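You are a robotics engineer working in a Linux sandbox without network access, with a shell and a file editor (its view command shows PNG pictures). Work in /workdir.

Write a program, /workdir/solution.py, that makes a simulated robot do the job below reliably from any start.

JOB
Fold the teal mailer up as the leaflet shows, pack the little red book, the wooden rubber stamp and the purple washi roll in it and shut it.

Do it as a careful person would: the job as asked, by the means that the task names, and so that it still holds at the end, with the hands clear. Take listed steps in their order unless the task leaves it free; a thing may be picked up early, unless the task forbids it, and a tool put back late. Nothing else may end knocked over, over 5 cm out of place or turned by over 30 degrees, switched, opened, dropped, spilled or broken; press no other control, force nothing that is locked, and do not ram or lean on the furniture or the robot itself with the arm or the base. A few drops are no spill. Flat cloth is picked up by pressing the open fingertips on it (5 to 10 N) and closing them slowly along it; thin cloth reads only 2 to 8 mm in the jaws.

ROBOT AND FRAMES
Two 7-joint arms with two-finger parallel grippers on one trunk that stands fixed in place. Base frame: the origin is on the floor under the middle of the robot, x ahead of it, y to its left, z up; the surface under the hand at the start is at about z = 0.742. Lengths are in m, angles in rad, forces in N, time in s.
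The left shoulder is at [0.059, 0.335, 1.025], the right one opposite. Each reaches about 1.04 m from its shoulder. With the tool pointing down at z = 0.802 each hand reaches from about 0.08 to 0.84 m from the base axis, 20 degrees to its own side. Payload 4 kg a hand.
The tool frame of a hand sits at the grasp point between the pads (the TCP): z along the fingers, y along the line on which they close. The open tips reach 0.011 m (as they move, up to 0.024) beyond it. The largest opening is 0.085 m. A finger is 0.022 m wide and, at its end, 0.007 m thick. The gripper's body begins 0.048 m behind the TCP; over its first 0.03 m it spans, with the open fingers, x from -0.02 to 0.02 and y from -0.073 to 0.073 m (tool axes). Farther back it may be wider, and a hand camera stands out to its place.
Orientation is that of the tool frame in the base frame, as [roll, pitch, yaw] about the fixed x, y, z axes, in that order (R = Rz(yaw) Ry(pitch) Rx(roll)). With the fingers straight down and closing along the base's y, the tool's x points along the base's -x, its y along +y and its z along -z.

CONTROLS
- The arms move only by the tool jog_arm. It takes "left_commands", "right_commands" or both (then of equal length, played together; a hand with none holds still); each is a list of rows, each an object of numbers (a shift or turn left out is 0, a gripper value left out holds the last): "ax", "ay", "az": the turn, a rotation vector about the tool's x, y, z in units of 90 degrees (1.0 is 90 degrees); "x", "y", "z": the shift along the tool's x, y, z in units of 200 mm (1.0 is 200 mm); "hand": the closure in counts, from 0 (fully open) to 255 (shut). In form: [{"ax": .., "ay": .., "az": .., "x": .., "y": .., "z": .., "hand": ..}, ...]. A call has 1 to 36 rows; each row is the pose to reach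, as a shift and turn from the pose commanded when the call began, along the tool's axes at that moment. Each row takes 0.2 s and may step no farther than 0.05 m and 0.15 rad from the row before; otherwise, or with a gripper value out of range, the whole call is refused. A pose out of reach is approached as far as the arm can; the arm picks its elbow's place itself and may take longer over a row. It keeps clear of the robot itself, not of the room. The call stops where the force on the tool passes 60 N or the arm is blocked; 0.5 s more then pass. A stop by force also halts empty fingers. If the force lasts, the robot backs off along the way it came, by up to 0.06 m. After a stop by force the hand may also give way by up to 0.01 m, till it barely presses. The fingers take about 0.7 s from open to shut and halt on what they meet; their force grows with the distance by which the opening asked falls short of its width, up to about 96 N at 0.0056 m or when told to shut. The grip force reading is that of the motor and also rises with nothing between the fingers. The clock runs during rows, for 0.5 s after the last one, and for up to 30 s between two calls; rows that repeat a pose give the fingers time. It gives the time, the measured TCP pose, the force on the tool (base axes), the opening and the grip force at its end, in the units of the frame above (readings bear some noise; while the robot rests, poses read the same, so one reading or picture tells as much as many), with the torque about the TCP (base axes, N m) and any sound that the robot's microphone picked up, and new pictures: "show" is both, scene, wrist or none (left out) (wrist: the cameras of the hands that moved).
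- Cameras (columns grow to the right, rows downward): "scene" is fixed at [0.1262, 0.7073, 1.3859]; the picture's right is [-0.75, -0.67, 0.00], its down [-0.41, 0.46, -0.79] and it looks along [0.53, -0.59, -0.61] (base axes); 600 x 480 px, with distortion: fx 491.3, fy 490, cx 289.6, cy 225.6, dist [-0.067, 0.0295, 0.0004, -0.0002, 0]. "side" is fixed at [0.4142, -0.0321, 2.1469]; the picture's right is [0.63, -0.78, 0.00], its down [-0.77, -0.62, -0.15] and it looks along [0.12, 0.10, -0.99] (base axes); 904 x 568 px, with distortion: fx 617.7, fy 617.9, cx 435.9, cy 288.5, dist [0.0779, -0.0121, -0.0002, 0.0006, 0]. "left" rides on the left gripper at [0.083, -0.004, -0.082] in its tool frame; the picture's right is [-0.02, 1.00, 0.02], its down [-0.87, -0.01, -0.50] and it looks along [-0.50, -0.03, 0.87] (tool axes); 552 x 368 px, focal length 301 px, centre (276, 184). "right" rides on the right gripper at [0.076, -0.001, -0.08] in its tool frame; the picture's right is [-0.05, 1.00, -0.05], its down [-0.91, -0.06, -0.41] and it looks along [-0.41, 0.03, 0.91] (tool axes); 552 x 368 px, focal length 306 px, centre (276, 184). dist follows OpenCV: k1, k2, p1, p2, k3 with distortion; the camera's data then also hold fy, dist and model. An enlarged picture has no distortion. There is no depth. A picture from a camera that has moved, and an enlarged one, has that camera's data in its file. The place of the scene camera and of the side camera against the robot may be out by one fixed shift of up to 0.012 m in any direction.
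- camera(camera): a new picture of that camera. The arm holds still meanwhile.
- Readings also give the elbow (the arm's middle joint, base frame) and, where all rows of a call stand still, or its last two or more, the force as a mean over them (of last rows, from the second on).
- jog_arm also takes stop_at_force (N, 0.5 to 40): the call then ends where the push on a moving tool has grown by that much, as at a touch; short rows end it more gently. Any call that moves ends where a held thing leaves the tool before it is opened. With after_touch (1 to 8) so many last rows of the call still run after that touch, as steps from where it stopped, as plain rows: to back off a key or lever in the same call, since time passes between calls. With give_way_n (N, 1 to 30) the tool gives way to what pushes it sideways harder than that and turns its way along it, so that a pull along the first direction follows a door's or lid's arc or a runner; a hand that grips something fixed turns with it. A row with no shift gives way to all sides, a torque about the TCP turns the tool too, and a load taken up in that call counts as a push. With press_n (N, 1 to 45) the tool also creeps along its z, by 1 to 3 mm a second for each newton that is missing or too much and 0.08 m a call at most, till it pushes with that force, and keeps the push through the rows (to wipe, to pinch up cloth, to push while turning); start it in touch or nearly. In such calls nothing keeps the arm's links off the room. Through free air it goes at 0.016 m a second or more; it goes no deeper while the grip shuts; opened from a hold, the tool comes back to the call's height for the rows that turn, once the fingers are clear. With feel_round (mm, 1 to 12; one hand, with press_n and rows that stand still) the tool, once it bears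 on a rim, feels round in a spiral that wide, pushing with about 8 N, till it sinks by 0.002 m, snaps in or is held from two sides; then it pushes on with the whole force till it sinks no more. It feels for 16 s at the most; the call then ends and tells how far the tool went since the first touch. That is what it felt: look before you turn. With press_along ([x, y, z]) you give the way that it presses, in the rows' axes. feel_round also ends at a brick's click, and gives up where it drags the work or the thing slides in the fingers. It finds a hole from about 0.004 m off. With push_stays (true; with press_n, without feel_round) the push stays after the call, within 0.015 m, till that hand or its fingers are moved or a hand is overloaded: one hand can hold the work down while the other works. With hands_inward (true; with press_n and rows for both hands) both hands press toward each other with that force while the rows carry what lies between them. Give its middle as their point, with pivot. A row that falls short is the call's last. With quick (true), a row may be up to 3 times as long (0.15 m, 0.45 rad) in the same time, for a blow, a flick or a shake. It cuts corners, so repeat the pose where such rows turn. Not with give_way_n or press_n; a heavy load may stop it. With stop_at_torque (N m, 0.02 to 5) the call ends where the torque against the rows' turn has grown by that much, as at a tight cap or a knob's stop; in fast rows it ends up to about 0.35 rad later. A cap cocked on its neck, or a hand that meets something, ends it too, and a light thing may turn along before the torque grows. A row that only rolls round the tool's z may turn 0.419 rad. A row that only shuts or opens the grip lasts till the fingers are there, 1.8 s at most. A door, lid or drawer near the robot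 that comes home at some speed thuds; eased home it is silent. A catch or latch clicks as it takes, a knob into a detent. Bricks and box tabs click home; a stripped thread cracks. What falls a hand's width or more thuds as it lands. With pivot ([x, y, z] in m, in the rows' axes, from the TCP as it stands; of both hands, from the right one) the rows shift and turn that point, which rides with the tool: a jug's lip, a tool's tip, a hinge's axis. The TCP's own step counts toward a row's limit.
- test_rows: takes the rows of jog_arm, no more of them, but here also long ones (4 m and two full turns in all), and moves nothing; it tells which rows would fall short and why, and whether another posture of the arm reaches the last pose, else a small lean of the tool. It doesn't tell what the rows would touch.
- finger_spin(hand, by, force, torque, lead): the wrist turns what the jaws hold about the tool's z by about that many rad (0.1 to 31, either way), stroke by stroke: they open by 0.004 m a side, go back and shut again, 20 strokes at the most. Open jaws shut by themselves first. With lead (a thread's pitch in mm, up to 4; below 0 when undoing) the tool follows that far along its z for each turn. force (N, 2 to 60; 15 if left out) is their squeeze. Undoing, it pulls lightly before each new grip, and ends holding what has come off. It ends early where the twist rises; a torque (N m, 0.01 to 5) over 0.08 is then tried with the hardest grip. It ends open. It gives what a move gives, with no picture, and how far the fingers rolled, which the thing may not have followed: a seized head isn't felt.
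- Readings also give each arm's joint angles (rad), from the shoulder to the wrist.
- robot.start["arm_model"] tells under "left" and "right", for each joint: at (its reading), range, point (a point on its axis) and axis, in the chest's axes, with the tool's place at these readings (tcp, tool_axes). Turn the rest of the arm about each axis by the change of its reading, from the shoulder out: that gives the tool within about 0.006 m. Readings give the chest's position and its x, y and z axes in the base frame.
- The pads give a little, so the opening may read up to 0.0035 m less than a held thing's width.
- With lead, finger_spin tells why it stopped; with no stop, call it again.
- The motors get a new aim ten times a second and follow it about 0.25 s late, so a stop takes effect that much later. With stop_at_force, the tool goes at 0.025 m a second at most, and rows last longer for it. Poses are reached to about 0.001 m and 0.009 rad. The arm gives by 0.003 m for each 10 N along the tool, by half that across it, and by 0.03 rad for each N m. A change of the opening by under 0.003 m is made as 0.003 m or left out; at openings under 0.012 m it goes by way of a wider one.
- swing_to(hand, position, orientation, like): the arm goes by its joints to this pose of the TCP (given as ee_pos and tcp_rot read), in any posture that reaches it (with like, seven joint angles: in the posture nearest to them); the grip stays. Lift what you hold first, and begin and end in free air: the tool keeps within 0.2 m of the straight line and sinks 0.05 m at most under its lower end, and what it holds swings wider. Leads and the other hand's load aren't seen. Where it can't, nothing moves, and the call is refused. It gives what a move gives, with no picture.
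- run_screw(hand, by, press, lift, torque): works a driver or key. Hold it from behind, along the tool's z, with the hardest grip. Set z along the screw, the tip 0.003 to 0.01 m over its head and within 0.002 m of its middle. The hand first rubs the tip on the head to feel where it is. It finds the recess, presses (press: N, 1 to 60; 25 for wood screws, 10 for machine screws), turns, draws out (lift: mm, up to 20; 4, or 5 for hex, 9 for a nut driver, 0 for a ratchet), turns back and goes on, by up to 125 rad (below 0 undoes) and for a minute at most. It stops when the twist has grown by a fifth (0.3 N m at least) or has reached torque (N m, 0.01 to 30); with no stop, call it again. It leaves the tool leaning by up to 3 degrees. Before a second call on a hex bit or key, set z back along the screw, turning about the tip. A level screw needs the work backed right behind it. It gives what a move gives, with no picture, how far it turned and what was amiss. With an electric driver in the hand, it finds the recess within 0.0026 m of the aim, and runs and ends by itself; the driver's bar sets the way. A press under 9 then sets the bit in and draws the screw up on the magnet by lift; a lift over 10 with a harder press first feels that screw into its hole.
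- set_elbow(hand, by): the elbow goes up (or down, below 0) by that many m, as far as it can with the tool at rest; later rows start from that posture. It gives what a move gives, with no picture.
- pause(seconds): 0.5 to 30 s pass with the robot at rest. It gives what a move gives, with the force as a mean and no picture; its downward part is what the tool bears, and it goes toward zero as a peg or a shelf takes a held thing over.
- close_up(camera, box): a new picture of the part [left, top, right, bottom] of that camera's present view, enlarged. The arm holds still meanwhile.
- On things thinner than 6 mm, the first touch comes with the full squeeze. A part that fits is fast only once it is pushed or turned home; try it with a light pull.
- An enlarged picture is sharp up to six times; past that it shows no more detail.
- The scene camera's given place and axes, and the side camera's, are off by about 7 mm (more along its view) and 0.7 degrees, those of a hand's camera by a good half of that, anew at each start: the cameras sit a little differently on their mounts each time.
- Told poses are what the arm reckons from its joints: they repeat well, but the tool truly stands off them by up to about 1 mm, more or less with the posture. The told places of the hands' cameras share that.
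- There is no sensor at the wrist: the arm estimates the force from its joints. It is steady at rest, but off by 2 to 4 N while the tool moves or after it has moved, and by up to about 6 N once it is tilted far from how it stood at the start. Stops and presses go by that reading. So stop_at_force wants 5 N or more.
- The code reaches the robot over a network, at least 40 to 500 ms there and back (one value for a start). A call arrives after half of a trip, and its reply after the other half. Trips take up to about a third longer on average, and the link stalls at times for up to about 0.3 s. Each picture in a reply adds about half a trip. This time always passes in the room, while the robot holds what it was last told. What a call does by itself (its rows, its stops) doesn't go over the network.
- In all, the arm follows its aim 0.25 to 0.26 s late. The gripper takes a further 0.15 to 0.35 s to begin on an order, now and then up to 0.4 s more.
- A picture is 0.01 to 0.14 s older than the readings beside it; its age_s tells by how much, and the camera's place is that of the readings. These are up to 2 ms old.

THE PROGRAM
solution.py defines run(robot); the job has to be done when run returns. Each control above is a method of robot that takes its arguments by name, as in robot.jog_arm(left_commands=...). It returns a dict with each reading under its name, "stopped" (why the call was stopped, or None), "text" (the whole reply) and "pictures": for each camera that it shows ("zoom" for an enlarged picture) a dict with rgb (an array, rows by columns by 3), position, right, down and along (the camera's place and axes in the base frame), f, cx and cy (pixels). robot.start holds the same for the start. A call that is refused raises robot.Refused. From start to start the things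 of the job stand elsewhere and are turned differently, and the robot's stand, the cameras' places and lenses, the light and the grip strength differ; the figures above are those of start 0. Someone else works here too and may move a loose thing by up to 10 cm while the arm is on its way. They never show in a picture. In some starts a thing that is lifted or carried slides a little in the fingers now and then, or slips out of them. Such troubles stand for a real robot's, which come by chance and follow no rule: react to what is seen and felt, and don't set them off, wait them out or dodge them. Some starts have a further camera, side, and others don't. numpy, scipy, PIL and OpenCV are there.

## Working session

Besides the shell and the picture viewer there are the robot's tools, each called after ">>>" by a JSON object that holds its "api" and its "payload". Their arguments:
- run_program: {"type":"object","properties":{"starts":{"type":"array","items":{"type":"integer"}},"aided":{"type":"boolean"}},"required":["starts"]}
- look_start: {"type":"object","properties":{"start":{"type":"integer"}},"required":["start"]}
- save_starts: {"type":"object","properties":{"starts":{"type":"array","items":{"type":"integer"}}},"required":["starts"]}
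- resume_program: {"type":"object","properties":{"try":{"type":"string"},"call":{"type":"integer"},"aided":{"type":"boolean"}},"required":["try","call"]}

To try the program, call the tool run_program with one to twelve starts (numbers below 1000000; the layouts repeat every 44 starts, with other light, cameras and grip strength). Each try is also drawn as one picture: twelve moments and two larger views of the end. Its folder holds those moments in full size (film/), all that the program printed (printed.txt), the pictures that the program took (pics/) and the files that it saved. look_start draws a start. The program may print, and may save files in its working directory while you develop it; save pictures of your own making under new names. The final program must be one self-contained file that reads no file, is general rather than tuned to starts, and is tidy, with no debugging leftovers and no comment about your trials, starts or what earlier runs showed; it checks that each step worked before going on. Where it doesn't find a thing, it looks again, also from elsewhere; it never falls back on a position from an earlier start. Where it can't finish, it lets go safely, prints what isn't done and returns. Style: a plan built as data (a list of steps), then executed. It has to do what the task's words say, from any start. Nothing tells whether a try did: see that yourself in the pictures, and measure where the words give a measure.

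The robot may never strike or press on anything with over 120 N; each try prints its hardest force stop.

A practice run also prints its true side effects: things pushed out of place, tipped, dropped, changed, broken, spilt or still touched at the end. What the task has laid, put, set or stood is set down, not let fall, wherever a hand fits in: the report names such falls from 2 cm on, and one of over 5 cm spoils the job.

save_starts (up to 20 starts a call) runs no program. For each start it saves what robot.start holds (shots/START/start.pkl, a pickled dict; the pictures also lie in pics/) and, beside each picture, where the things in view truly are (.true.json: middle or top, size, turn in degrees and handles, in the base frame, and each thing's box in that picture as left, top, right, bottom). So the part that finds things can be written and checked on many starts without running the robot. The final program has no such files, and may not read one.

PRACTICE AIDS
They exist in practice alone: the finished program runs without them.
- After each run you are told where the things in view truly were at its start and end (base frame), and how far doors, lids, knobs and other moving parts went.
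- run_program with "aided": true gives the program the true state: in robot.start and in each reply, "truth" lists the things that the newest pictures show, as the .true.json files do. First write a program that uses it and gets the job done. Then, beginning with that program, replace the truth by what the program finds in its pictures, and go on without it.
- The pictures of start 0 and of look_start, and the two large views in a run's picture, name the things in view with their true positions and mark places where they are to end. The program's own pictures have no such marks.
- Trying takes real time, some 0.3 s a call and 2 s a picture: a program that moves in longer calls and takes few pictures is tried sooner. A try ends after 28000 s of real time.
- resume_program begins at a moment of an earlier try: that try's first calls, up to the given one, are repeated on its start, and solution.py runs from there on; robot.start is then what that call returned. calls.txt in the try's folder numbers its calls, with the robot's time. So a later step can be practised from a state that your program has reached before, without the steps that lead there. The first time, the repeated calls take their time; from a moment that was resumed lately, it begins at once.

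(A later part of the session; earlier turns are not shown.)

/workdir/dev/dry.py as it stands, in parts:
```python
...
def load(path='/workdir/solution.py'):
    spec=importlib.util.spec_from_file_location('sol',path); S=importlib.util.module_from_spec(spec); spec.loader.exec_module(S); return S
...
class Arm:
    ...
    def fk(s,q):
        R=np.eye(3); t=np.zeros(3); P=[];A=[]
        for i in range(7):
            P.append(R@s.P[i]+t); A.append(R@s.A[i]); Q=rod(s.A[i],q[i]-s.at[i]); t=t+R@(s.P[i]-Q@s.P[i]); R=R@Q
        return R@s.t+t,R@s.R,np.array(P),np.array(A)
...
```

```bash
cd /workdir && cat src/d_fold.py
```

```text
# ---------------------------------------------------------------- ways of handling card

def moved(pose, by):
    return pose._replace(tcp=pose.tcp + by)


def drawn_back(pose, by):
    return moved(pose, -by * pose.rotation[:, 2])


def travel(job, height=130, **goals):
    """Up, across and down to a pose, with one hand or both."""
    paths = {}
    for hand, goal in goals.items():
        now = job.hands.asked(hand)
        paths[hand] = [pose._replace(tcp=pose.tcp + Z * max(0, height - tips_of(pose)[2])) for pose in (now, goal)] + [goal]
    job.hands.go_freely(paths)


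def travel_round(job, **goals):
    """Up, out to the hand's own side where it has room to turn, and in and down to a pose."""
    paths = {}
    for hand, goal in goals.items():
        raised = [pose._replace(tcp=pose.tcp + Z * max(0, 100 - tips_of(pose)[2])) for pose in (job.hands.asked(hand), goal)]
        aside = [pose._replace(tcp=pose.tcp + SIDE[hand] * Y * max(0, 230 - SIDE[hand] * (pose.tcp - 60 * pose.rotation[:, 2])[1]))
                 for pose in raised]
        paths[hand] = [raised[0], *aside, raised[1], goal]
    job.hands.go_freely(paths)


def over(spot, rotation, width, height):
    """The pose with the lowest edge of the fingertips at this height over a spot."""
    lowest = HALF_FINGER * abs(rotation[2, 0]) + (width / 2 + TIP) * abs(rotation[2, 1])
    return tips_at((*spot, height + lowest), rotation, width)


def press(job, hand, force):
    """Lower a hand that is in touch, or nearly, till it bears down with this force."""
    for _ in range(6):
        missing = force - job.hands.force(hand)[2]
        if missing < 4:
            return
        job.hands.go(hand, job.hands.shifted(hand, -Z * min(8, 0.45 * missing)), step=4)


def hold_down(job, hand, force):
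    """Press the fingertips, which stand a little over the card, down on it."""
    pose = job.hands.asked(hand)
    job.hands.go(hand, over(tips_of(pose)[:2], pose.rotation, pose.width, CARD - 0.4 * force), step=5)
    press(job, hand, force)
    job.look()


def let_go(job, hand, height=15):
    hands = job.hands
    hands.go(hand, hands.shifted(hand, Z * (hands.held_off(hand)[2] + height)), step=12)


def pad_at(point, toward, rotation, width):
    """The pose that puts the end of the pad which faces this way at the point."""
    across = rotation[:, 1] * np.sign(rotation[:, 1] @ toward)
    return tips_at(point + across * width / 2, rotation, width)


class Edge(namedtuple("Edge", "panel spot inward rotation width")):
    """Where a pad takes a flat panel by a cut edge, and how the hand stands for it."""

    def pad(self, point):
        return pad_at(point, self.inward, self.rotation, self.width)

    def beside(self, gap, height):
        return self.pad(np.append(self.spot, height) - self.inward * gap)


def lift_by_edge(job, hand, edge, push, angle, stays):
    """Press a pad against a cut edge, raise the panel by it and let it sink back as far as it will.

    Where the card juts out over the table's edge, the pad is kept high enough not to catch on that.
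    """
    hands, inward = job.hands, edge.inward
    hands.go(hand, edge.beside(6, -0.8), edge.beside(3, -0.8), step=5)
    free, depth, given, height = hands.force(hand), -3.0, 0.0, -0.8
    for _ in range(8):
        missing = push - (free - hands.force(hand)) @ inward
        if missing < 1 or given > 18:
            break
        press(job, OTHER[hand], 40)
        height, farther = max(height, 0.7 - hands.held_off(hand)[2]), np.clip(0.9 * missing, 2, 7)
        hands.go(hand, edge.beside(-depth, height), edge.beside(-depth - farther, height), step=3)
        depth += farther
        given = depth + hands.held_off(hand) @ inward
    if (free - hands.force(hand)) @ inward < 6:
        raise Failed("the pad does not bear on the edge")
    job.mailer.bend[edge.panel] = stays
    crease = job.mailer.crease(edge.panel, edge.spot)
    crease = crease._replace(point=crease.point + inward * given)
    contact = np.append(edge.spot, height + 0.3) + inward * depth
    way = [(0, a) for a in spread(1, angle, 3)] + [(5, angle - 7), (15, angle - 17), (30, angle - 27)]
    hands.go(hand, *[edge.pad(crease.carry(contact - inward * away, a)) for away, a in way], step=15)


def start_crease(job, hand, edge, on_floor, push, angle, enough):
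    """While the other hand holds the floor down, lift a flat panel till it stays far enough up for a finger to get behind it."""
    hands, other = job.hands, OTHER[hand]
    travel(job, 100, **{hand: edge.beside(8, 15), other: on_floor})
    hold_down(job, other, 40)
    place = job.mailer.origin.copy()
    for attempt in range(5):
        with suppress(Failed):
            lift_by_edge(job, hand, edge, push, angle + 4 * (attempt > 0), 2 * enough)
        lifted = job.stands(edge.panel, enough, 70)
        slid = np.linalg.norm(job.mailer.origin - place) > 16
        if slid or hands.force(other)[2] < 20:
            let_go(job, other)
            hands.go_freely({other: [on_floor]})
            hold_down(job, other, 40)
            place = job.mailer.origin.copy()
        if lifted:
            return
        push *= 0.7 if slid or push > 20 else 1.3
        travel(job, 100, **{hand: edge.beside(8, 15)})
    raise Failed(f"the {edge.panel} wall would not lift")


def against(crease, angle, radius, rotation):
    """The pose in which the shut fingertips bear on a panel's back."""
    ahead = crease.ahead(angle)
    stand_out = max(finger_stands_out(rotation, s * rotation[:, 1], ahead) for s in (1, -1))
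    return tips_at(crease.back_face(angle, radius) - ahead * stand_out, rotation)


def behind_edge(crease, angle, radius, overlap):
    """Where a pad's end is that overlaps a rising panel's edge, and bears on its back once it is past upright."""
    if angle < 90:
        return crease.back_face(angle, radius) - overlap * Z
    return crease.back_face(angle, radius - overlap)


def crease_down(job, hand, pose_at, angle, last):
    """Press a wall over, slowly as the card yields, and keep it there till its crease has set."""
    hands = job.hands
    for _ in range(16):
        if np.linalg.norm(hands.force(hand)) < 32:
            angle = min(angle + 5, last)
        hands.go(hand, pose_at(angle), step=1.5, rest=2)
        if angle == last:
            break
    hands.go(hand, pose_at(angle), rest=25)


def hold_front_wall(job, hand):
    """Take the mailer by its front wall, from the other hand if that holds it."""
    hands, other, s = job.hands, OTHER[hand], SIDE[hand]

    def astride(width):
        return tips_at((-59.7, 42 * s, 45), stance(90 * s, (-1, 25 * s)), width)

    ready = moved(astride(44), -5 * X)
    if job.holder:
        travel_round(job, **{hand: ready})
    else:
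        hands.go(hand, moved(ready, (-70, 120 * s, 90)), moved(ready, (-40, 0, 60)), moved(ready, 40 * Z), ready)
    hands.go(hand, *map(astride, spread(40, 0.7, 5)), rest=4)
    if job.holder:
        hands.go(other, hands.shifted(other, width=30), rest=4)
    hands.go(hand, hands.shifted(hand, -4 * Z))
    job.holder = hand
    job.look()


def leave_front_wall(job):
    hands, hand = job.hands, job.holder
    hands.go(hand, hands.shifted(hand, 3 * Z), hands.shifted(hand, 3 * Z, 30), rest=4)
    hands.go(hand, hands.shifted(hand, 45 * Z), hands.shifted(hand, (-70, 0, 70)), hands.shifted(hand, (-70, 170 * SIDE[hand], 90)))
    job.holder = None


# ---------------------------------------------------------------- the folds

FACING = 20


def square_up(job):
    """Push the flat blank by two corners till it faces the robot, within easy reach and clear of the tray."""
    hands, mailer = job.hands, job.mailer
    x, y, z = mailer.origin
    goal = np.array([max(425, min(x - 22, job.tray.middle[0] - 75)), max(np.clip(y, 210, 270), job.tray.left_edge + 295), z])
    for _ in range(3):
        start, yaw = mailer.origin.copy(), mailer.yaw
        if abs(FACING - yaw) < 3 and np.all(np.abs(goal - start) < (12, 20, 99)):
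            return
        stages = [Mailer(start + (goal - start) * part, yaw + (FACING - yaw) * part) for part in spread(0, 1, 0.1)]
        ready, paths = {}, {}
        for hand, s in SIDE.items():
            inward = X * np.sign(stages[5].from_base(stages[6].to_base((0, 158 * s, 0)))[0])
            rotation = stance(0, 16 * inward[:2])
            pushing = over((-72 * inward[0], 159 * s), rotation, 0, -0.5)
            ready[hand] = moved(pushing, (-6 * inward[0], 5 * s, 15))
            path = [moved(ready[hand], -15 * Z)]
            path += [Pose(mailer.from_base(stage.to_base(pushing.tcp)), turn(Z, stage.yaw - yaw) @ rotation, 0) for stage in stages]
            paths[hand] = path + [moved(path[-1], 5 * (s * Y - inward) + up * Z) for up in (0, 50)]
        travel(job, 60, **ready)
        hands.go_together(paths, step=12)
        mailer.origin, mailer.yaw = goal.copy(), FACING
        job.look(slid=10)
    if abs(FACING - mailer.yaw) > 8:
        raise Failed("the blank would not turn")


def raise_front(job):
    hands, mailer = job.hands, job.mailer
    edge = Edge("front", (-132, -30), X, stance(-90, (-7, 0)), 45)
    start_crease(job, "right", edge, over((42, 12), stance(90, (0, 32)), 0, 10), 17, 65, 14)
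    crease, start = mailer.crease("front", edge.spot), mailer.bend["front"]

    def push(angle, away=0):
        part = np.interp(angle, (40, 100), (0, 1))
        tip = behind_edge(crease, angle, 70, 12) - X * away - Y * 12 * part
        return pad_at(tip, X, stance(-90, (-7, -17 * part)), edge.width)

    hands.go("right", push(start, 14), push(start, 3), *[push(a) for a in spread(start, 150, 6)], step=20)
    crease_down(job, "right", push, 150, 175)
    hands.go("right", *[push(a) for a in spread(165, 65, 10)])
    mailer.bend.update({"front": 92, "left front ear": -44, "right front ear": -44})
    job.check_raised("front", 72, 110)


def straighten(job):
    """A slippery blank turns while its front wall is bent: turn it back by that wall."""
    let_go(job, "left")
    if abs(job.mailer.yaw - FACING) > 3.5:
        job.hands.go("left", job.hands.shifted("left", (40, 60, 100)), job.hands.shifted("left", (60, 200, 120)))
        job.hands.go("right", job.hands.shifted("right", (-40, 0, 80)))
        job.look("front")
        hold_front_wall(job, "right")
        slide_mailer(job, *job.mailer.origin[:2], FACING, 0)
        leave_front_wall(job)


def raise_back(job):
    hands, mailer = job.hands, job.mailer
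    inward = np.array([-cos(19), -sin(19), 0])
    edge = Edge("back", (234.5, 103), inward, stance(109, -7 * inward[:2]), 45)
    start_crease(job, "left", edge, over((-15, 5), stance(180, (-10, -15)), 0, 10), 12, 56, 5)
    crease, start = mailer.crease("back", edge.spot), mailer.bend["back"] + 0.6 * mailer.bend["lid"]

    def push(angle, away=0, up=0):
        part = np.interp(angle, (25, 70), (0, 1))
        tip = behind_edge(crease, angle, 172, 14) + (away, 0, up)
        return pad_at(tip, inward, stance(109 - 19 * part, (7, 2 + 23 * part)), edge.width)

    hands.go("left", push(start, 16), push(start, 4), *[push(a) for a in spread(start, 98, 4)], step=20, rest=12)
    hands.go("left", *[push(a) for a in spread(90, 56, 8)], push(56, 25, 30))
    mailer.bend["back"] = 44
    job.check_raised("back", 25, 70)


def overfold_back(job):
    hands, mailer = job.hands, job.mailer
    crease, start = mailer.crease("back", (0, 10)), mailer.bend["back"] + 0.7 * mailer.bend["lid"]

    def leaning(angle):
        return stance(90, (np.interp(angle, (40, 100, 130, 160), (-5, 20, 20, 0)), 10))

    def by_flap(angle, away=(0, 0, 0)):
        return tips_at(behind_edge(crease, angle, 251, 18) + BACKING * X + away, leaning(angle))

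    def on_back(angle, radius):
        return against(crease, angle, radius, leaning(angle))

    let_go(job, "right")
    travel(job, 100, right=over((0, -172), stance(-90, (0, -30)), 70, 10), left=by_flap(start, (30, 110, -50)))
    hold_down(job, "right", 25)
    hands.go("left", by_flap(start, (30, 0, 0)), *[by_flap(a) for a in spread(start, 90, 6)],
             *[on_back(a, 233) for a in spread(96, 126, 6)], on_back(128, 140), on_back(128, 60))
    crease_down(job, "left", lambda angle: on_back(angle, 60), 135, 180)
    hands.go("left", *[on_back(a, 60) for a in spread(165, 125, 10)], on_back(120, 140), *[on_back(a, 233) for a in spread(116, 68, 8)],
             moved(on_back(68, 233), 210 * Y))
    mailer.bend.update({"front": 85, "back": 98, "lid": -6, "left back ear": -45, "right back ear": -45})
    let_go(job, "right")
    job.check("back", 70, 118, "lid", "left back ear", "right back ear")


def slide_mailer(job, x, y, yaw, from_tray):
    """Slide the mailer by its front wall to where both arms have room at its sides."""
    hands, mailer = job.hands, job.mailer
    held = hands.asked(job.holder)
    hands.go(job.holder, moved(held, 4 * Z))
    mailer.origin[:2], mailer.yaw = (x, max(y, job.tray.left_edge + from_tray)), yaw
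    hands.go(job.holder, moved(held, 4 * Z), moved(held, 4 * Z), held, step=12)
    job.look()


def at_ear(hand, wall, angle, radius=44):
    """The pose in which the side of the shut fingers bears on an ear, low down."""
    s, outward = SIDE[hand], PANELS[wall].out
    crease = Crease(59 * outward + 95 * s * Y + 27 * Z, s * Y, -outward)
    lean = np.interp(angle, (0, 120), (-12, -10) if wall == "back" else (14, 5))
    return against(crease, angle, radius, stance(12 * s, (lean, 54 * s)))


def fold_ear(job, hand, wall):
    """Sweep an ear round till it lies against its wall, so that it springs back to square."""
    hands, name = job.hands, f"{hand} {wall} ear"
    way = [(0, 85), (-34, 88), (-50, 68), (-40, 50), *[(a, np.interp(a, (-30, 120), (47, 40))) for a in spread(-30, 176, 8)]]
    back = [*[(a, 40) for a in spread(166, 76, 10)], (30, 90)]
    for _ in range(2):
        hands.go(hand, *[at_ear(hand, wall, *place) for place in way], step=20, rest=22)
        hands.go(hand, *[at_ear(hand, wall, *place) for place in back])
        job.mailer.bend[name] = 97
        if job.stands(name, 60, 130):
            return
    raise Failed(f"the {name} would not stay in")


def fold_ears(job, hand):
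    outside = at_ear(hand, "back", 15, 100)
    travel_round(job, **{hand: outside})
    job.look()
    if job.mailer.bend["back"] > 85:
        inside = [tips_at((x, 84 * SIDE[hand], 42), outside.rotation) for x in (15, 54, 30)]
        job.hands.go(hand, *inside, outside, step=20)
        job.mailer.bend["back"] = 83
        job.look()
    fold_ear(job, hand, "back")
    fold_ear(job, hand, "front")


def square_back_wall(job, hand):
    """Folding its ears leaves the back wall leaning out: push it upright again by a wing of the lid."""
    s = SIDE[hand]

    def push(angle):
        return pad_at(job.mailer.bent(back=angle).spot(hand + " wing", (208, 132 * s, 0)), -X, stance(90 * s, (0, 35 * s)), 45)

    travel_round(job, **{hand: moved(push(68), 60 * s * Y)})
    job.look()
    job.hands.go(hand, *[push(a) for a in spread(68, 89, 3)], rest=2)
    job.hands.go(hand, push(82), moved(push(82), 60 * s * Y))
    job.mailer.bend["back"] = 89
    job.check("back", 78, 100)


def behind_side_wall(mailer, hand, angle):
    """The pose in which the back of the inner finger bears on the free edge of a rising side wall."""
    s = SIDE[hand]
    rotation = stance(0, (0, s * np.interp(angle, (45, 75), (38, 20))))
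    edge = mailer.crease(hand + " outer", (-20, 0)).back_face(angle, 153)
    overlap = np.interp(angle, (40, 80), (25, 18))
    tip = edge + overlap * rotation[:, 2] - s * BACKING * rotation[:, 1]
    return pad_at(tip, s * Y, rotation, np.interp(angle, (25, 70), (0, 75)))


def raise_side(job, hand):
    """Tip the mailer by its front wall, so that a finger gets under the side wall, and swing the wall up."""
    hands, mailer, s = job.hands, job.mailer, SIDE[hand]
    far_edge, under = Crease(-98.2 * s * Y, s * Y, Z), behind_side_wall(mailer, hand, 12.5)
    beside = moved(under, 25 * s * Y)
    travel_round(job, **{hand: moved(beside, 25 * Z)})
    for angle in (7, 10, 13):
        job.look()
        held = hands.asked(job.holder)
        level, tipped = (Pose(far_edge.carry(held.tcp + 4 * Z, a), turn(X, s * a) @ held.rotation, held.width) for a in (0, angle))
        hands.go_together({job.holder: [level, tipped], hand: [moved(beside, 25 * Z), beside, beside, under]}, step=8)
        caught = s * hands.held_off(hand)[1] > 3
        if caught:
            hands.go(hand, beside, step=8)
        hands.go(job.holder, level, held, step=4)
        if not caught:
            break
    else:
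        raise Failed(f"the finger does not get under the {hand} wall")
    hands.go(hand, *[behind_side_wall(mailer, hand, a) for a in spread(15, 90, 4)])
    mailer.bend.update({hand + " outer": 85, hand + " top": 6, hand + " inner": 6})
    job.check_raised(hand + " outer", 55, 115)


def roll_side(job, hand):
    """Bend the inner wall over with one finger, pinch it to the outer wall and press its tabs home."""
    hands, mailer, s = job.hands, job.mailer, SIDE[hand]

    def roll(angle):
        inner = Crease(np.array([-20, s * np.interp(angle, (0, 120), (98.2, 91.6)), np.interp(angle, (60, 140), (79, 75.5))]), Z, -s * Y)
        lean = np.interp(angle, (90, 150), (20, -7))
        rotation = stance(0, (np.interp(angle, (0, 80), (0, -8)), lean * s))
        ahead = inner.ahead(angle)
        tip = inner.back_face(angle, 61) - ahead * finger_stands_out(rotation, s * rotation[:, 1], ahead)
        return pad_at(tip, s * Y, rotation, (100 - s * tip[1]) / cos(lean) - 37 * sin(min(lean, 0)) if angle > 80 else 75)

    pinch = tips_at((-20, 97 * s, 21), stance(0, (-8, -7 * s)), 10)
    guide = pad_at((-10, 92.5 * s, 19), s * Y, stance(0, (-20, 0)), 13.5)
    home, rolled = hands.clicks + 2, {hand + " top": 90, hand + " inner": 90}
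    hands.go(hand, *map(roll, spread(10, 90, 8)), *map(roll, spread(94, 144, 4)), step=20)
    for force in (22, 32, 42):
        hands.go(hand, *map(roll, spread(147, 180, 3)), pinch, rest=5)
        job.lock({"front": 90, **{f"{hand} {part}": 90 for part in ("outer", "front ear", "back ear")},
                  hand + " top": 73, hand + " inner": 107})
        job.look()
        hands.go(hand, pinch._replace(width=guide.width), rest=3)
        hands.go(hand, guide, moved(guide, -12 * Z), step=2)
        press(job, hand, force)
        hands.go(hand, hands.asked(hand), rest=4)
        hands.go(hand, guide, guide._replace(width=35), rest=4)
        if hands.clicks >= home:
            break
    hands.go(hand, hands.shifted(hand, 70 * Z), tips_at((-40, 240 * s, 120), stance(0, (0, 15 * s))), step=25)
    mailer.bend.update(rolled)
    if hands.clicks < home:
        job.check(hand + " inner", 75, 120)
    job.lock(rolled)
    job.look()
```

```bash
cd /workdir && cat src/f_shut.py; cat dev/dry.py; cat dev/d4; cat dev/tt | head -40
```

```text
# ---------------------------------------------------------------- shutting

LID = PANELS["flap"].hinge[0] - PANELS["lid"].hinge[0]
TUCKED = 122


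def fold_wing(job, hand):
    """Roll a wing round with one finger and pinch it toward the lid, so that it springs back to square."""
    hands, mailer, s, name = job.hands, job.mailer, SIDE[hand], hand + " wing"
    crease = mailer.crease(name, (188, 0))
    rotation = turn(Y, 90 - mailer.bend["back"] - mailer.bend["lid"]) @ stance(90 * s, (0, 55 * s))
    back = rotation[:, 1] * np.sign(rotation[:, 1] @ crease.up)

    def roll(angle, radius=None):
        ahead = crease.ahead(angle)
        tip = crease.back_face(angle, radius or np.interp(angle, (80, 150), (48, 32))) - ahead * finger_stands_out(rotation, back, ahead)
        width = (tip - crease.point) @ crease.up + CARD / 2 + np.interp(angle, (95, 125), (14, 0)) if angle > 90 else 64
        return pad_at(tip, -crease.up, rotation, width)

    travel_round(job, **{hand: moved(roll(-20), 70 * s * Y)})
    job.look()
    for _ in range(2):
        hands.go(hand, *map(roll, spread(-20, 100, 8)), *map(roll, spread(105, 160, 5)), step=20, rest=24)
        hands.go(hand, *map(roll, spread(150, 70, 8)), roll(40, 110))
        mailer.bend[name] = 93
        if job.stands(name, 84, 120):
            return
    job.check(name, 78, 120)


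def at_flap(mailer, hand, width, **bends):
    """Where a hand is that has the tuck flap between its fingers, from the side."""
    s, state = SIDE[hand], mailer.bent(**bends)
    along = state.crease("flap").along(state.bend["flap"])
    camera, fingers = s * Y * sin(18) - along * cos(18), -s * Y * cos(18) - along * sin(18)
    return tips_at(state.spot("flap", (293, 60 * s, CARD / 2)), np.column_stack([camera, np.cross(fingers, camera), fingers]), width)


def hold_flap(job, hand):
    """Take the lid by its tuck flap, from the other hand if that holds it."""
    hands, mailer = job.hands, job.mailer
    astride = at_flap(mailer, hand, 60)
    hands.go_freely({hand: [drawn_back(astride, 100), drawn_back(astride, 50)]})
    job.look()
    hands.go(hand, *[at_flap(mailer, hand, width) for width in spread(60, 0.7, 6)], step=20, rest=4)
    if job.holder:
        leave_flap(job, 30, 0)
    job.holder = hand
    job.look()


def leave_flap(job, width, spring):
    """Give the flap room to spring back, and draw the fingers off over its corner, away from the wing."""
    hands, hand, crease, angle = job.hands, job.holder, job.mailer.crease("flap"), job.mailer.bend["flap"]
    free = hands.shifted(hand, -spring * crease.ahead(angle), width + 2 * spring)
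    hands.go(hand, *[hands.shifted(hand, width=width)] * 6, free, rest=4)
    hands.go(hand, *[moved(drawn_back(free, by), min(by, 20) * crease.along(angle)) for by in (8, 16, 24, 40, 100)])
    job.holder = None


def back_the_box(job, hand, y, z, lean):
    """Set the shut fingers against the back wall, so that the box cannot slide away."""
    s = SIDE[hand]
    backing = tips_at((72, y, z), stance(8, lean))
    job.hands.go_freely({hand: [moved(backing, (20, 200 * s - backing.tcp[1], 110)),
                                moved(backing, (20, 140 * s - backing.tcp[1], 0)), moved(backing, 20 * X)]})
    job.look()
    job.hands.go(hand, backing, step=8)


def stop_backing(job, hand):
    s, backing = SIDE[hand], job.hands.asked(hand)
    job.hands.go(hand, moved(backing, 12 * X), moved(backing, (20, 140 * s - backing.tcp[1], 0)),
                 moved(backing, (20, 200 * s - backing.tcp[1], 110)))


def fold_flap(job):
    """Bend the flap and the lid together, so that their creases balance and do not shove the box."""
    mailer, start = job.mailer, job.mailer.bend["lid"]
    job.lock({"back": 90.5})
    back_the_box(job, "left", 80, 30, (3, 54))
    stages = [dict(flap=flap, lid=np.interp(flap, (0, 16, 88), (start, min(start + 14, 16), 16))) for flap in spread(0, 88, 4)]
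    job.hands.go("right", *[moved(at_flap(mailer, "right", 0.7, **bends), -Z) for bends in stages], rest=5)
    if job.hands.width("right") < CARD / 2:
        raise Failed("the tuck flap slipped out of the fingers")
    mailer.bend.update(lid=15, flap=89)
    stop_backing(job, "left")
    job.check("lid", 0, 35, "flap")


def astride_ridge(mailer, radius, y, lid, flap, slack=0):
    """Where the left hand is that has one fingertip on the tuck flap, this far from its crease, and one on the lid."""
    state, rotation = mailer.bent(lid=lid, flap=flap), stance(90, (min(12, 48 - lid), 0))
    on_flap, inward = state.crease("flap", (0, y)).back_face(flap, radius), state.crease("lid").ahead(lid)
    width = (state.crease("lid").back_face(lid, 0) - on_flap) @ inward / (rotation[:, 1] @ inward)
    return pad_at(on_flap, X, rotation, width + slack)


def take_ridge(job):
    """The left hand takes the lid over by its bent edge, which frees the right to back the box."""
    hands, mailer = job.hands, job.mailer
    astride = astride_ridge(mailer, 36, -20, mailer.bend["lid"], mailer.bend["flap"], 8)
    hands.go_freely({"left": [moved(astride, (0, 190, 50)), moved(astride, 50 * Z), moved(astride, 15 * Z)]})
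    hands.go("left", astride, step=5)
    leave_flap(job, 10, 4)
    job.check("lid", -10, 35, "flap")
    back_the_box(job, "right", -30, 50, (17, -40))


def lower_ridge(job, goal):
    """Lower the lid toward this angle and squeeze the flap in, from wherever the fingertip bears on it now."""
    hands, mailer = job.hands, job.mailer
    tip = hands.tips("left") - hands.asked("left").rotation[:, 1] * hands.width("left") / 2
    crease = mailer.crease("flap", (0, tip[1]))
    offset = np.array([crease.out, crease.up]) @ (tip - crease.point)
    radius, lid, flap = np.linalg.norm(offset), mailer.bend["lid"], bearing(offset) + 2
    slack = hands.width("left") - astride_ridge(mailer, radius, tip[1], lid, flap).width
    last = min(goal, np.degrees(np.arccos((radius + 9) / LID)))
    parts = {angle: ramp(angle, lid, max(42, lid + 4)) for angle in spread(lid, max(last, lid + 4), 1.5)}
    hands.go("left", *[astride_ridge(mailer, radius, tip[1], angle, flap + (TUCKED - flap) * part, slack * (1 - part))
                       for angle, part in parts.items()], rest=2)
    if np.linalg.norm(hands.force("left")) > 22:
        raise Failed("the lid is caught on the way down")
    mailer.bend.update(lid=last, flap=TUCKED - 3)
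    job.check("lid", last - 15, last + 15, "flap")


def tuck_flap_in(job):
    """Bring the flap's edge in behind the front wall. One finger then stays over that wall as a guide while the other lowers the lid."""
    hands, mailer, y = job.hands, job.mailer, job.hands.tips("left")[1]

    def guiding(lid):
        guide, on_lid = np.array([np.interp(lid, (66, 84), (-57, -65)), y, 81]), mailer.crease("lid", (0, y)).back_face(lid, 61)
        span = on_lid - guide
        return pad_at(guide, X, stance(90, (-bearing(span[::2]), 0)), np.linalg.norm(span))

    lower_ridge(job, 44)
    lower_ridge(job, 67)
    hands.go("left", *map(guiding, spread(68, 89, 1.5)), step=3)
    stop_backing(job, "right")
    mailer.bend.update(lid=87, flap=92)
    job.check("flap", 80, 120)


def press_lid_home(job):
    """Keep the lid down till its crease has set, and ease off slowly so that it does not spring up."""
    hands, above = job.hands, over((-40, 0), stance(90), 0, 100)
    hands.go("left", hands.shifted("left", 30 * Z), above, rest=4)
    hands.go("left", moved(above, -35 * Z), step=5, rest=60)
    home = hands.tips("left")[2] < 76
    job.mailer.bend.update(lid=90, flap=90)
    hands.go("left", moved(above, -15 * Z), step=2)
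    hands.go("left", above, moved(above, (0, 100, 100)), step=15)
    if not home:
        raise Failed("the lid does not go all the way down")
    job.check("lid", 85, 97, "flap")
"""offline reach / clearance check: python3 dev/dry.py [x y yaw] ; uses solution.py's make_job/PLAN"""
import sys, pickle, numpy as np, importlib.util
from scipy.spatial.transform import Rotation as Rot
np.set_printoptions(precision=2,suppress=True,linewidth=170)
def load(path='/workdir/solution.py'):
    spec=importlib.util.spec_from_file_location('sol',path); S=importlib.util.module_from_spec(spec); spec.loader.exec_module(S); return S
S=load()
def rod(a,t):
    K=np.array([[0,-a[2],a[1]],[a[2],0,-a[0]],[-a[1],a[0],0]]); return np.eye(3)+np.sin(t)*K+(1-np.cos(t))*K@K
class Arm:
    def __init__(s,m,chest):
        s.at=np.array(m['at']); s.lim=np.array(m['range']); s.P=(np.array(m['point'])+chest)*1000; s.A=np.array(m['axis']); s.A/=np.linalg.norm(s.A,axis=1)[:,None]
        s.t=(np.array(m['tcp'])+chest)*1000; s.R=np.array(m['tool_axes']).T; s.q=s.at.copy()
    def fk(s,q):
        R=np.eye(3); t=np.zeros(3); P=[];A=[]
        for i in range(7):
            P.append(R@s.P[i]+t); A.append(R@s.A[i]); Q=rod(s.A[i],q[i]-s.at[i]); t=t+R@(s.P[i]-Q@s.P[i]); R=R@Q
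        return R@s.t+t,R@s.R,np.array(P),np.array(A)
    def ik(s,p,R,sd):
        q=s.q
        for it in range(14):
            t,Q,P,A=s.fk(q); e=np.r_[(p-t)/300,Rot.from_matrix(R@Q.T).as_rotvec()]
            J=np.r_[np.cross(A,t-P).T/300,A.T]
            Ji=J.T@np.linalg.inv(J@J.T+2e-3*np.eye(6))
            g=np.zeros(7)
            if it<8:
                g[:3]=np.cross(A[:3],P[3]-P[:3])@np.array([0,0.3*sd,1])/400*0.05
                g+=0.3*(np.clip(s.lim[:,0]+0.2-q,0,9)-np.clip(q-s.lim[:,1]+0.2,0,9))*[1,1,1,0,1,1,1]
            d=Ji@e+(np.eye(7)-Ji@J)@g; q=np.clip(q+d*min(1,0.15/max(abs(d).max(),1e-9)),s.lim[:,0],s.lim[:,1]); q[3]=max(q[3],0.2)
        s.q=q; t,Q,s.pts,A=s.fk(q)
        return np.linalg.norm(p-t),np.minimum(q-s.lim[:,0],s.lim[:,1]-q)
def parts(w):
    w=max(w,0); e=S.tip_reach(w); h=w/2; out={}
    def box(n,x,y,z): out[n]=(np.array([np.mean(x),np.mean(y),np.mean(z)]),np.eye(3),np.abs([np.ptp(x),np.ptp(y),np.ptp(z)])/2)
    def bar(n,a,b,hx,ht):
        a=np.array([0,*a]);b=np.array([0,*b]); d=(b-a)/np.linalg.norm(b-a); out[n]=((a+b)/2,np.column_stack([[1,0,0],np.cross(d,[1,0,0]),d]),np.array([hx,ht,np.linalg.norm(b-a)/2+3]))
    for s in (1,-1):
        box(f'pad{s}',(-11,11),(s*h,s*(h+7)),(e-37.5,e)); box(f'backing{s}',(-7,7),(s*(h+7),s*(h+12)),(e-40,e-9))
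        box(f'knuckle{s}',(-14,14),(s*(h+3),s*(h+31)),(e-50,e-38))
        f=w/85; bar(f'link{s}',(s*(h+26),e-43),(s*(55+13*np.sin(f*1.7)),-58-25*f),15,6); bar(f'inner{s}',(s*(h+8),e-44),(s*12.7,-76),19,5)
    box('palm',(-15,15),(-30,30),(-90,-50)); box('block',(-52,-30),(-16,16),(-118,-77)); box('camera',(66,100),(-16,16),(-108,-72)); box('module',(38,86),(-45,45),(-156,-128))
    return out
G=np.array([[a,b,c] for a in (-1,-.5,0,.5,1) for b in (-1,-.5,0,.5,1) for c in (-1,-.66,-.33,0,.33,.66,1) if max(abs(a),abs(b),abs(c))==1])
def cloud(p,R,w):
    out={n:(c+(G*hs)@Q.T)@R.T+p for n,(c,Q,hs) in parts(w).items()}
    a=np.linspace(0,6.28,20); out['body']=np.array([[40*np.cos(t),40*np.sin(t),z] for t in a for z in np.arange(-95,-350,-15)])@R.T+p
    return out
def sdf(pts,p,R,w):
    q=(pts-p)@R; best=(1e9,'')
    for n,(c,Q,hs) in parts(w).items():
        d=np.abs((q-c)@Q)-hs; v=(np.linalg.norm(np.maximum(d,0),axis=1)+np.minimum(d.max(1),0)).min(); best=min(best,(v,n))
    d=np.c_[np.hypot(q[:,0],q[:,1])-41,np.abs(q[:,2]+225)-130]; v=(np.linalg.norm(np.maximum(d,0),axis=1)+np.minimum(d.max(1),0)).min()
    return min(best,(v,'body'))
import cv2
PP={}
for n,pn in S.PANELS.items():
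    o=pn.outline; g=np.array([[a,b] for a in np.arange(o[:,0].min(),o[:,0].max(),5) for b in np.arange(o[:,1].min(),o[:,1].max(),5) if cv2.pointPolygonTest(o.astype(np.float32),(a,b),False)>=0])
    e=np.vstack([np.linspace(a,b,int(np.linalg.norm(a-b)/4)+2) for a,b in zip(o,np.roll(o,1,0))]); g=np.vstack([g,e]); PP[n]=np.c_[g,np.full(len(g),1.5)]
class Fake:
    class Refused(Exception): pass
    def __init__(s,start=0):
        s.start=pickle.load(open(f'/workdir/shots/{start}/start.pkl','rb')); s.t=0; s.job=None
        s.arm={h:Arm(s.start['arm_model'][h],np.array(s.start['chest position'])) for h in S.SIDE}
        s.pose={h:[np.array(s.start[h+'_ee_pos'])*1000,Rot.from_euler('xyz',s.start[h+'_tcp_rot']).as_matrix(),85] for h in S.SIDE}
        s.cmd={h:list(v) for h,v in s.pose.items()}; s.anchor={h:None for h in S.SIDE}
    def place(s,h,p,R,w):
        s.cmd[h]=[p,R,w]; z0=s.job.mailer.origin[2]; low=p[2]+R[2,2]*S.tip_reach(w)-11*abs(R[2,0])-(w/2+7)*abs(R[2,1])-z0; q=p.copy()
        if low<-3: q[2]+=3-low
        elif low<-1.15:
            q[2]-=low
            if s.anchor[h] is None: s.anchor[h]=p.copy()
            d=(p-s.anchor[h])*[1,1,0]; n=np.linalg.norm(d)
            if n>6: q-=d/n*(n-6)*0.8
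        else: s.anchor[h]=None
        s.pose[h]=[q,R,w]
    def reply(s):
        r={'stopped':None,'text':'click','clock':round(s.t,1),'pictures':{}}
        for h,(p,R,w) in s.pose.items():
            r.update({h+'_ee_pos':p/1000,h+'_tcp_rot':Rot.from_matrix(R).as_euler('xyz'),h+'_gripper_width':(2.7 if abs(w-.7)<.1 else w)/1000,h+'_gripper_force':20,h+'_elbow':[0,0,2],h+'_wrist_force':(p-s.cmd[h][0])*[1.7,1.7,1.3],h+'_wrist_torque':[0,0,0],h+'_joint angles':s.arm[h].q})
        return r
    def pause(s,seconds): s.t+=seconds; return s.reply()
    def jog_arm(s,left_commands=None,right_commands=None,**kw):
        C={h:c for h,c in (('left',left_commands),('right',right_commands)) if c}; base={h:list(s.cmd[h]) for h in C}; M=s.job.mailer
        hh=(1e9,''); tab=(1e9,''); lim=(9,''); short=0; hit={}; pl=M.placements(); pts={n:M.to_base(PP[n]@pl[n][0].T+pl[n][1]) for n in PP}; N=len(next(iter(C.values()))); j6=9; aa=999
        for i in range(N):
            for h,c in C.items():
                r=c[i]; p0,R0,_=base[h]; p=p0+R0@np.array([r['x'],r['y'],r['z']])*200; R=R0@Rot.from_rotvec(np.array([r['ax'],r['ay'],r['az']])*np.pi/2).as_matrix()
                assert np.linalg.norm(p-s.cmd[h][0])<50.01 and Rot.from_matrix(R.T@s.cmd[h][1]).magnitude()<0.1501
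                s.place(h,p,R,85*(1-r['hand']/255))
                e,m=s.arm[h].ik(p,R,S.SIDE[h]); short=max(short,e); lim=min(lim,(round(float(m.min()),2),f'{h[0]}j{m.argmin()+1}')); j6=min(j6,abs(s.arm[h].q[5]))
            sk={}
            for h,a in s.arm.items():
                t,Q,P,_=a.fk(a.q); sk[h]=(np.vstack([np.linspace(P[1],P[3],12),np.linspace(P[3],P[5],16)]),np.linspace(P[5],t-Q[:,2]*150,8))
            aa=min(aa,*(np.linalg.norm(sk[h][0][:,None]-np.vstack(sk[S.OTHER[h]])[None],axis=2).min()-110 for h in sk))
            for h in C:
                cl=cloud(*s.pose[h])
                for n,c in cl.items():
                    if not n.startswith(('pad','back')): tab=min(tab,(round(c[:,2].min()-M.origin[2]),n))
                allp=np.vstack(list(cl.values())); v,n2=sdf(allp,*s.pose[S.OTHER[h]])
                if v<hh[0]: hh=(round(v),min((sdf(c,*s.pose[S.OTHER[h]])[0],n) for n,c in cl.items())[1]+'/'+n2 if v<30 else '')
                for n,c in pts.items():
                    v,n2=sdf(c,*s.pose[h])
                    if v<6 and (n not in hit or v<hit[n][0]): hit[n]=(round(v-1.5),n2,i)
        s.t+=N*0.2+0.9
        msg=f"  t={s.t:5.1f} {'+'.join(h[0] for h in C)} n={N:2d}"
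        if hh[0]<30: msg+=f' HANDS {hh}'
        if aa<40: msg+=f' HANDS-ARMS {aa:.0f}'
        if tab[0]<15: msg+=f' TABLE {tab}'
        if lim[0]<0.2 or short>1: msg+=f' LIMIT {lim} short {short:.0f}'
        if j6<0.15: msg+=f' j6={j6:.2f}'
        if hit: msg+=' '+' '.join(f'{n}:{v[0]}({v[1]}@{v[2]})' for n,v in hit.items())
        if len(msg)>20: print(msg)
        return s.reply()
if __name__=='__main__':
    a=[float(v) for v in sys.argv[1:]]; x,y,yaw=(a+[480,200,0][len(a):])[:3]; first,last=(int(a[3]),int(a[4])) if len(a)>3 else (0,99)
    f=Fake(); job=S.DryJob(f); f.job=job; job.mailer.origin=np.array([x,y,742.]); job.mailer.yaw=yaw; job.tray=np.array([x+75,y-365,750])
    job.things={n:S.Thing(np.array([tx,y-295+ty,764.]),a,*sz[:2],1,None) for n,tx,ty,a,sz in [('book',690,0,85,(80,60,16)),('stamp',570,15,5,(42,48,17)),('roll',330,-100,0,(52,52,16))]}
    S.spot_thing=lambda *a:True; S.holds=lambda j:True; S.teal=lambda c:-job.covered-999; S.slid_in_hand=lambda j,n,g:float(__import__('os').environ.get('SLID',0)); job.eyes.view=lambda c:__import__('types').SimpleNamespace(colours=lambda p:0); job.eyes.tracker.felt_table=lambda h:None
    if first>=19: job.tray[1]=y-295
    import io,contextlib
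    for i,st in enumerate(S.PLAN):
        if i>last: break
        if st.action.__name__ in S.DRY_SKIP: continue
        with contextlib.redirect_stdout(io.StringIO() if i<first else sys.stdout):
            print(i,st.what); st.action(job,*st.arguments)
    print('time',f.t)
#!/bin/bash
# [P="x y yaw;..."] dev/d4 first last
cd /workdir; IFS=';' read -ra A <<< "${P:-415 222 22;420 300 18;512 225 22;475 300 22}"
for p in "${A[@]}"; do (python3 dev/dry.py $p $@ 2>&1 | grep -E "LIMIT|HANDS|TABLE|j6=|Error|^[0-9]" | sed -E 's/ [a-z ]+:-?[0-9]+\([^)]*\)//g' | awk '/^[0-9]/{h=$1;next}{print h,$0}' > "/tmp/d_$p.txt") & done; wait; for p in "${A[@]}"; do echo "-- $p"; cat "/tmp/d_$p.txt"; done
#!/usr/bin/env python3
# dev/tt 'glob' a b name,name : truth at each look (x = shift along the mailer's x since the look before)
import sys,glob,pickle,numpy as np
a,b=int(sys.argv[2]),int(sys.argv[3]); names=sys.argv[4].split(',')
for d in sorted(glob.glob('/workdir/runs/'+sys.argv[1])):
    cur=0; o=[]; last=None; p=None
    for l in open(d+'/log.txt'):
        if l.startswith('== '): cur=int(l.split()[1])
        elif 'LOOK' in l and a<=cur<=b:
            t=pickle.load(open(f'{d}/look_{int(l.split()[0]):03d}.pkl','rb'))['truth']
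            if not t: o.append('-'); continue
            y=np.radians(t['yaw']); v={**t['bend'],'x':0 if p is None else (t['origin']-p)@[np.cos(y),np.sin(y),0]}; p=t['origin']
            o.append((f'[{cur}] ' if cur!=last else '')+','.join(f'{v[n]:.0f}' for n in names)); last=cur
    print(d.split('/')[-1].replace('_start',':'),' '.join(o))
```

```bash
cd /workdir && cat dev/trays.py; ls shots | tr '\n' ' '; python3 - <<'E'
import pickle,numpy as np,sys
sys.path.insert(0,'dev')
s=pickle.load(open('shots/0/start.pkl','rb'))
m=s['arm_model']['right']; print(np.array(m['range']).round(2))
import dry
a=dry.Arm(m,np.array(s['chest position']))
for q4 in (0,0.15,0.2,0.3,0.4,0.5,2.3,2.4,2.45,2.5,2.55,2.57):
    q=a.at.copy(); q[3]=q4; t,R,P,A=a.fk(q); print(q4, np.linalg.norm(t-310*R[:,2]-np.array([59,-335,1025])).round(1), np.linalg.norm(P[5]-P[1]).round(1))
print(P.round(0))
E
ls runs/056_start34/pics | tail -12; for f in $(ls runs/056_start34/pics/*right.json | tail -4); do python3 -c "
import json,sys; d=json.load(open('$f')); print('$f'[-16:], {k:d[k] for k in ('position','along')})"; done
```

```text
import pickle,numpy as np,cv2,json,glob
out=[]
for i in range(20):
    s=pickle.load(open(f'shots/{i}/start.pkl','rb')); p=s['pictures']['right']
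    T={t['name']:t for f in glob.glob(f'shots/{i}/pics/*.true.json') for t in (lambda j:j if isinstance(j,list) else j['things'])(json.load(open(f)))}
    c=np.mean([T[n]['centre'] for n in ("little red book", "wooden rubber stamp", "purple washi roll")],axis=0)
    im=cv2.resize(p['rgb'],(330,220),interpolation=cv2.INTER_AREA)[...,::-1].copy(); cv2.putText(im,str(i),(4,16),0,.6,(0,0,255),2); out.append(im)
    print(i,[ (np.round(np.array(T[n]['centre'][:2])*1000).astype(int).tolist(),int(T[n]['yaw'])) for n in ("little red book", "wooden rubber stamp", "purple washi roll")],[(k,t['centre'][:2],t['size'],t['yaw']) for k,t in T.items() if 'board' in k])
    if i<3: print([k for k in T if 'mailer' not in k])
cv2.imwrite('/tmp/a.png',np.vstack([np.hstack(out[r*5:r*5+5]) for r in range(4)]))
0 1 10 11 12 13 14 15 16 17 18 19 2 3 4 5 6 7 8 9 [[-3.05  3.05]
 [-2.2   2.2 ]
 [-3.05  3.05]
 [ 0.03  2.53]
 [-3.05  3.05]
 [-2.04  2.04]
 [-3.05  3.05]]
0 734.1 735.3
0.15 731.6 732.9
0.2 729.9 731.2
0.3 725.1 726.4
0.4 718.6 719.9
0.5 710.3 711.6
2.3 310.0 311.2
2.4 278.6 279.8
2.45 262.9 264.1
2.5 247.3 248.5
2.55 231.7 232.9
2.57 225.5 226.7
[[  60. -330.  896.]
 [  57. -335. 1025.]
 [ 154. -400. 1200.]
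 [ 251. -456. 1378.]
 [ 243. -323. 1217.]
 [ 241. -258. 1134.]
 [ 168. -371. 1034.]]
317_left.json
317_left.png
318_right.json
318_right.png
319_right.json
319_right.png
325_right.json
325_right.png
331_right.json
331_right.png
334_right.json
334_right.png
s/319_right.json {'position': [0.385, 0.1814, 0.9578], 'along': [0.447, -0.0517, -0.893]}
s/325_right.json {'position': [0.3942, 0.1966, 0.947], 'along': [0.4493, 0.0623, -0.8912]}
s/331_right.json {'position': [0.2151, -0.2203, 0.9408], 'along': [0.5581, -0.2517, -0.7906]}
s/334_right.json {'position': [0.2205, -0.2179, 0.8727], 'along': [0.5529, -0.2546, -0.7934]}
```

>>> {"api": "save_starts", "payload": {"starts": [34,35,36,37,38,39,40,41,42,43]}}

```text
shots/34: start.pkl, pics/000_scene.true.json, pics/000_right.true.json, pics/000_left.true.json, pics/000_side.true.json
shots/35: start.pkl, pics/000_scene.true.json, pics/000_right.true.json, pics/000_left.true.json, pics/000_side.true.json
shots/36: start.pkl, pics/000_scene.true.json, pics/000_right.true.json, pics/000_left.true.json, pics/000_side.true.json
shots/37: start.pkl, pics/000_scene.true.json, pics/000_right.true.json, pics/000_left.true.json, pics/000_side.true.json
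shots/38: start.pkl, pics/000_scene.true.json, pics/000_right.true.json, pics/000_left.true.json, pics/000_side.true.json
shots/39: start.pkl, pics/000_scene.true.json, pics/000_right.true.json, pics/000_left.true.json, pics/000_side.true.json
shots/40: start.pkl, pics/000_scene.true.json, pics/000_right.true.json, pics/000_left.true.json, pics/000_side.true.json
shots/41: start.pkl, pics/000_scene.true.json, pics/000_right.true.json, pics/000_left.true.json, pics/000_side.true.json
shots/42: start.pkl, pics/000_scene.true.json, pics/000_right.true.json, pics/000_left.true.json, pics/000_side.true.json
shots/43: start.pkl, pics/000_scene.true.json, pics/000_right.true.json, pics/000_left.true.json, pics/000_side.true.json
```

>>> {"api": "save_starts", "payload": {"starts": [20,21,22,23,24,25,26,27,28,29,30,31,32,33]}}

```text
shots/20: start.pkl, pics/000_scene.true.json, pics/000_right.true.json, pics/000_left.true.json, pics/000_side.true.json
shots/21: start.pkl, pics/000_scene.true.json, pics/000_right.true.json, pics/000_left.true.json, pics/000_side.true.json
shots/22: start.pkl, pics/000_scene.true.json, pics/000_right.true.json, pics/000_left.true.json, pics/000_side.true.json
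shots/23: start.pkl, pics/000_scene.true.json, pics/000_right.true.json, pics/000_left.true.json, pics/000_side.true.json
shots/24: start.pkl, pics/000_scene.true.json, pics/000_right.true.json, pics/000_left.true.json, pics/000_side.true.json
shots/25: start.pkl, pics/000_scene.true.json, pics/000_right.true.json, pics/000_left.true.json, pics/000_side.true.json
shots/26: start.pkl, pics/000_scene.true.json, pics/000_right.true.json, pics/000_left.true.json, pics/000_side.true.json
shots/27: start.pkl, pics/000_scene.true.json, pics/000_right.true.json, pics/000_left.true.json, pics/000_side.true.json
shots/28: start.pkl, pics/000_scene.true.json, pics/000_right.true.json, pics/000_left.true.json, pics/000_side.true.json
shots/29: start.pkl, pics/000_scene.true.json, pics/000_right.true.json, pics/000_left.true.json, pics/000_side.true.json
shots/30: start.pkl, pics/000_scene.true.json, pics/000_right.true.json, pics/000_left.true.json, pics/000_side.true.json
shots/31: start.pkl, pics/000_scene.true.json, pics/000_right.true.json, pics/000_left.true.json, pics/000_side.true.json
shots/32: start.pkl, pics/000_scene.true.json, pics/000_right.true.json, pics/000_left.true.json, pics/000_side.true.json
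shots/33: start.pkl, pics/000_scene.true.json, pics/000_right.true.json, pics/000_left.true.json, pics/000_side.true.json
```

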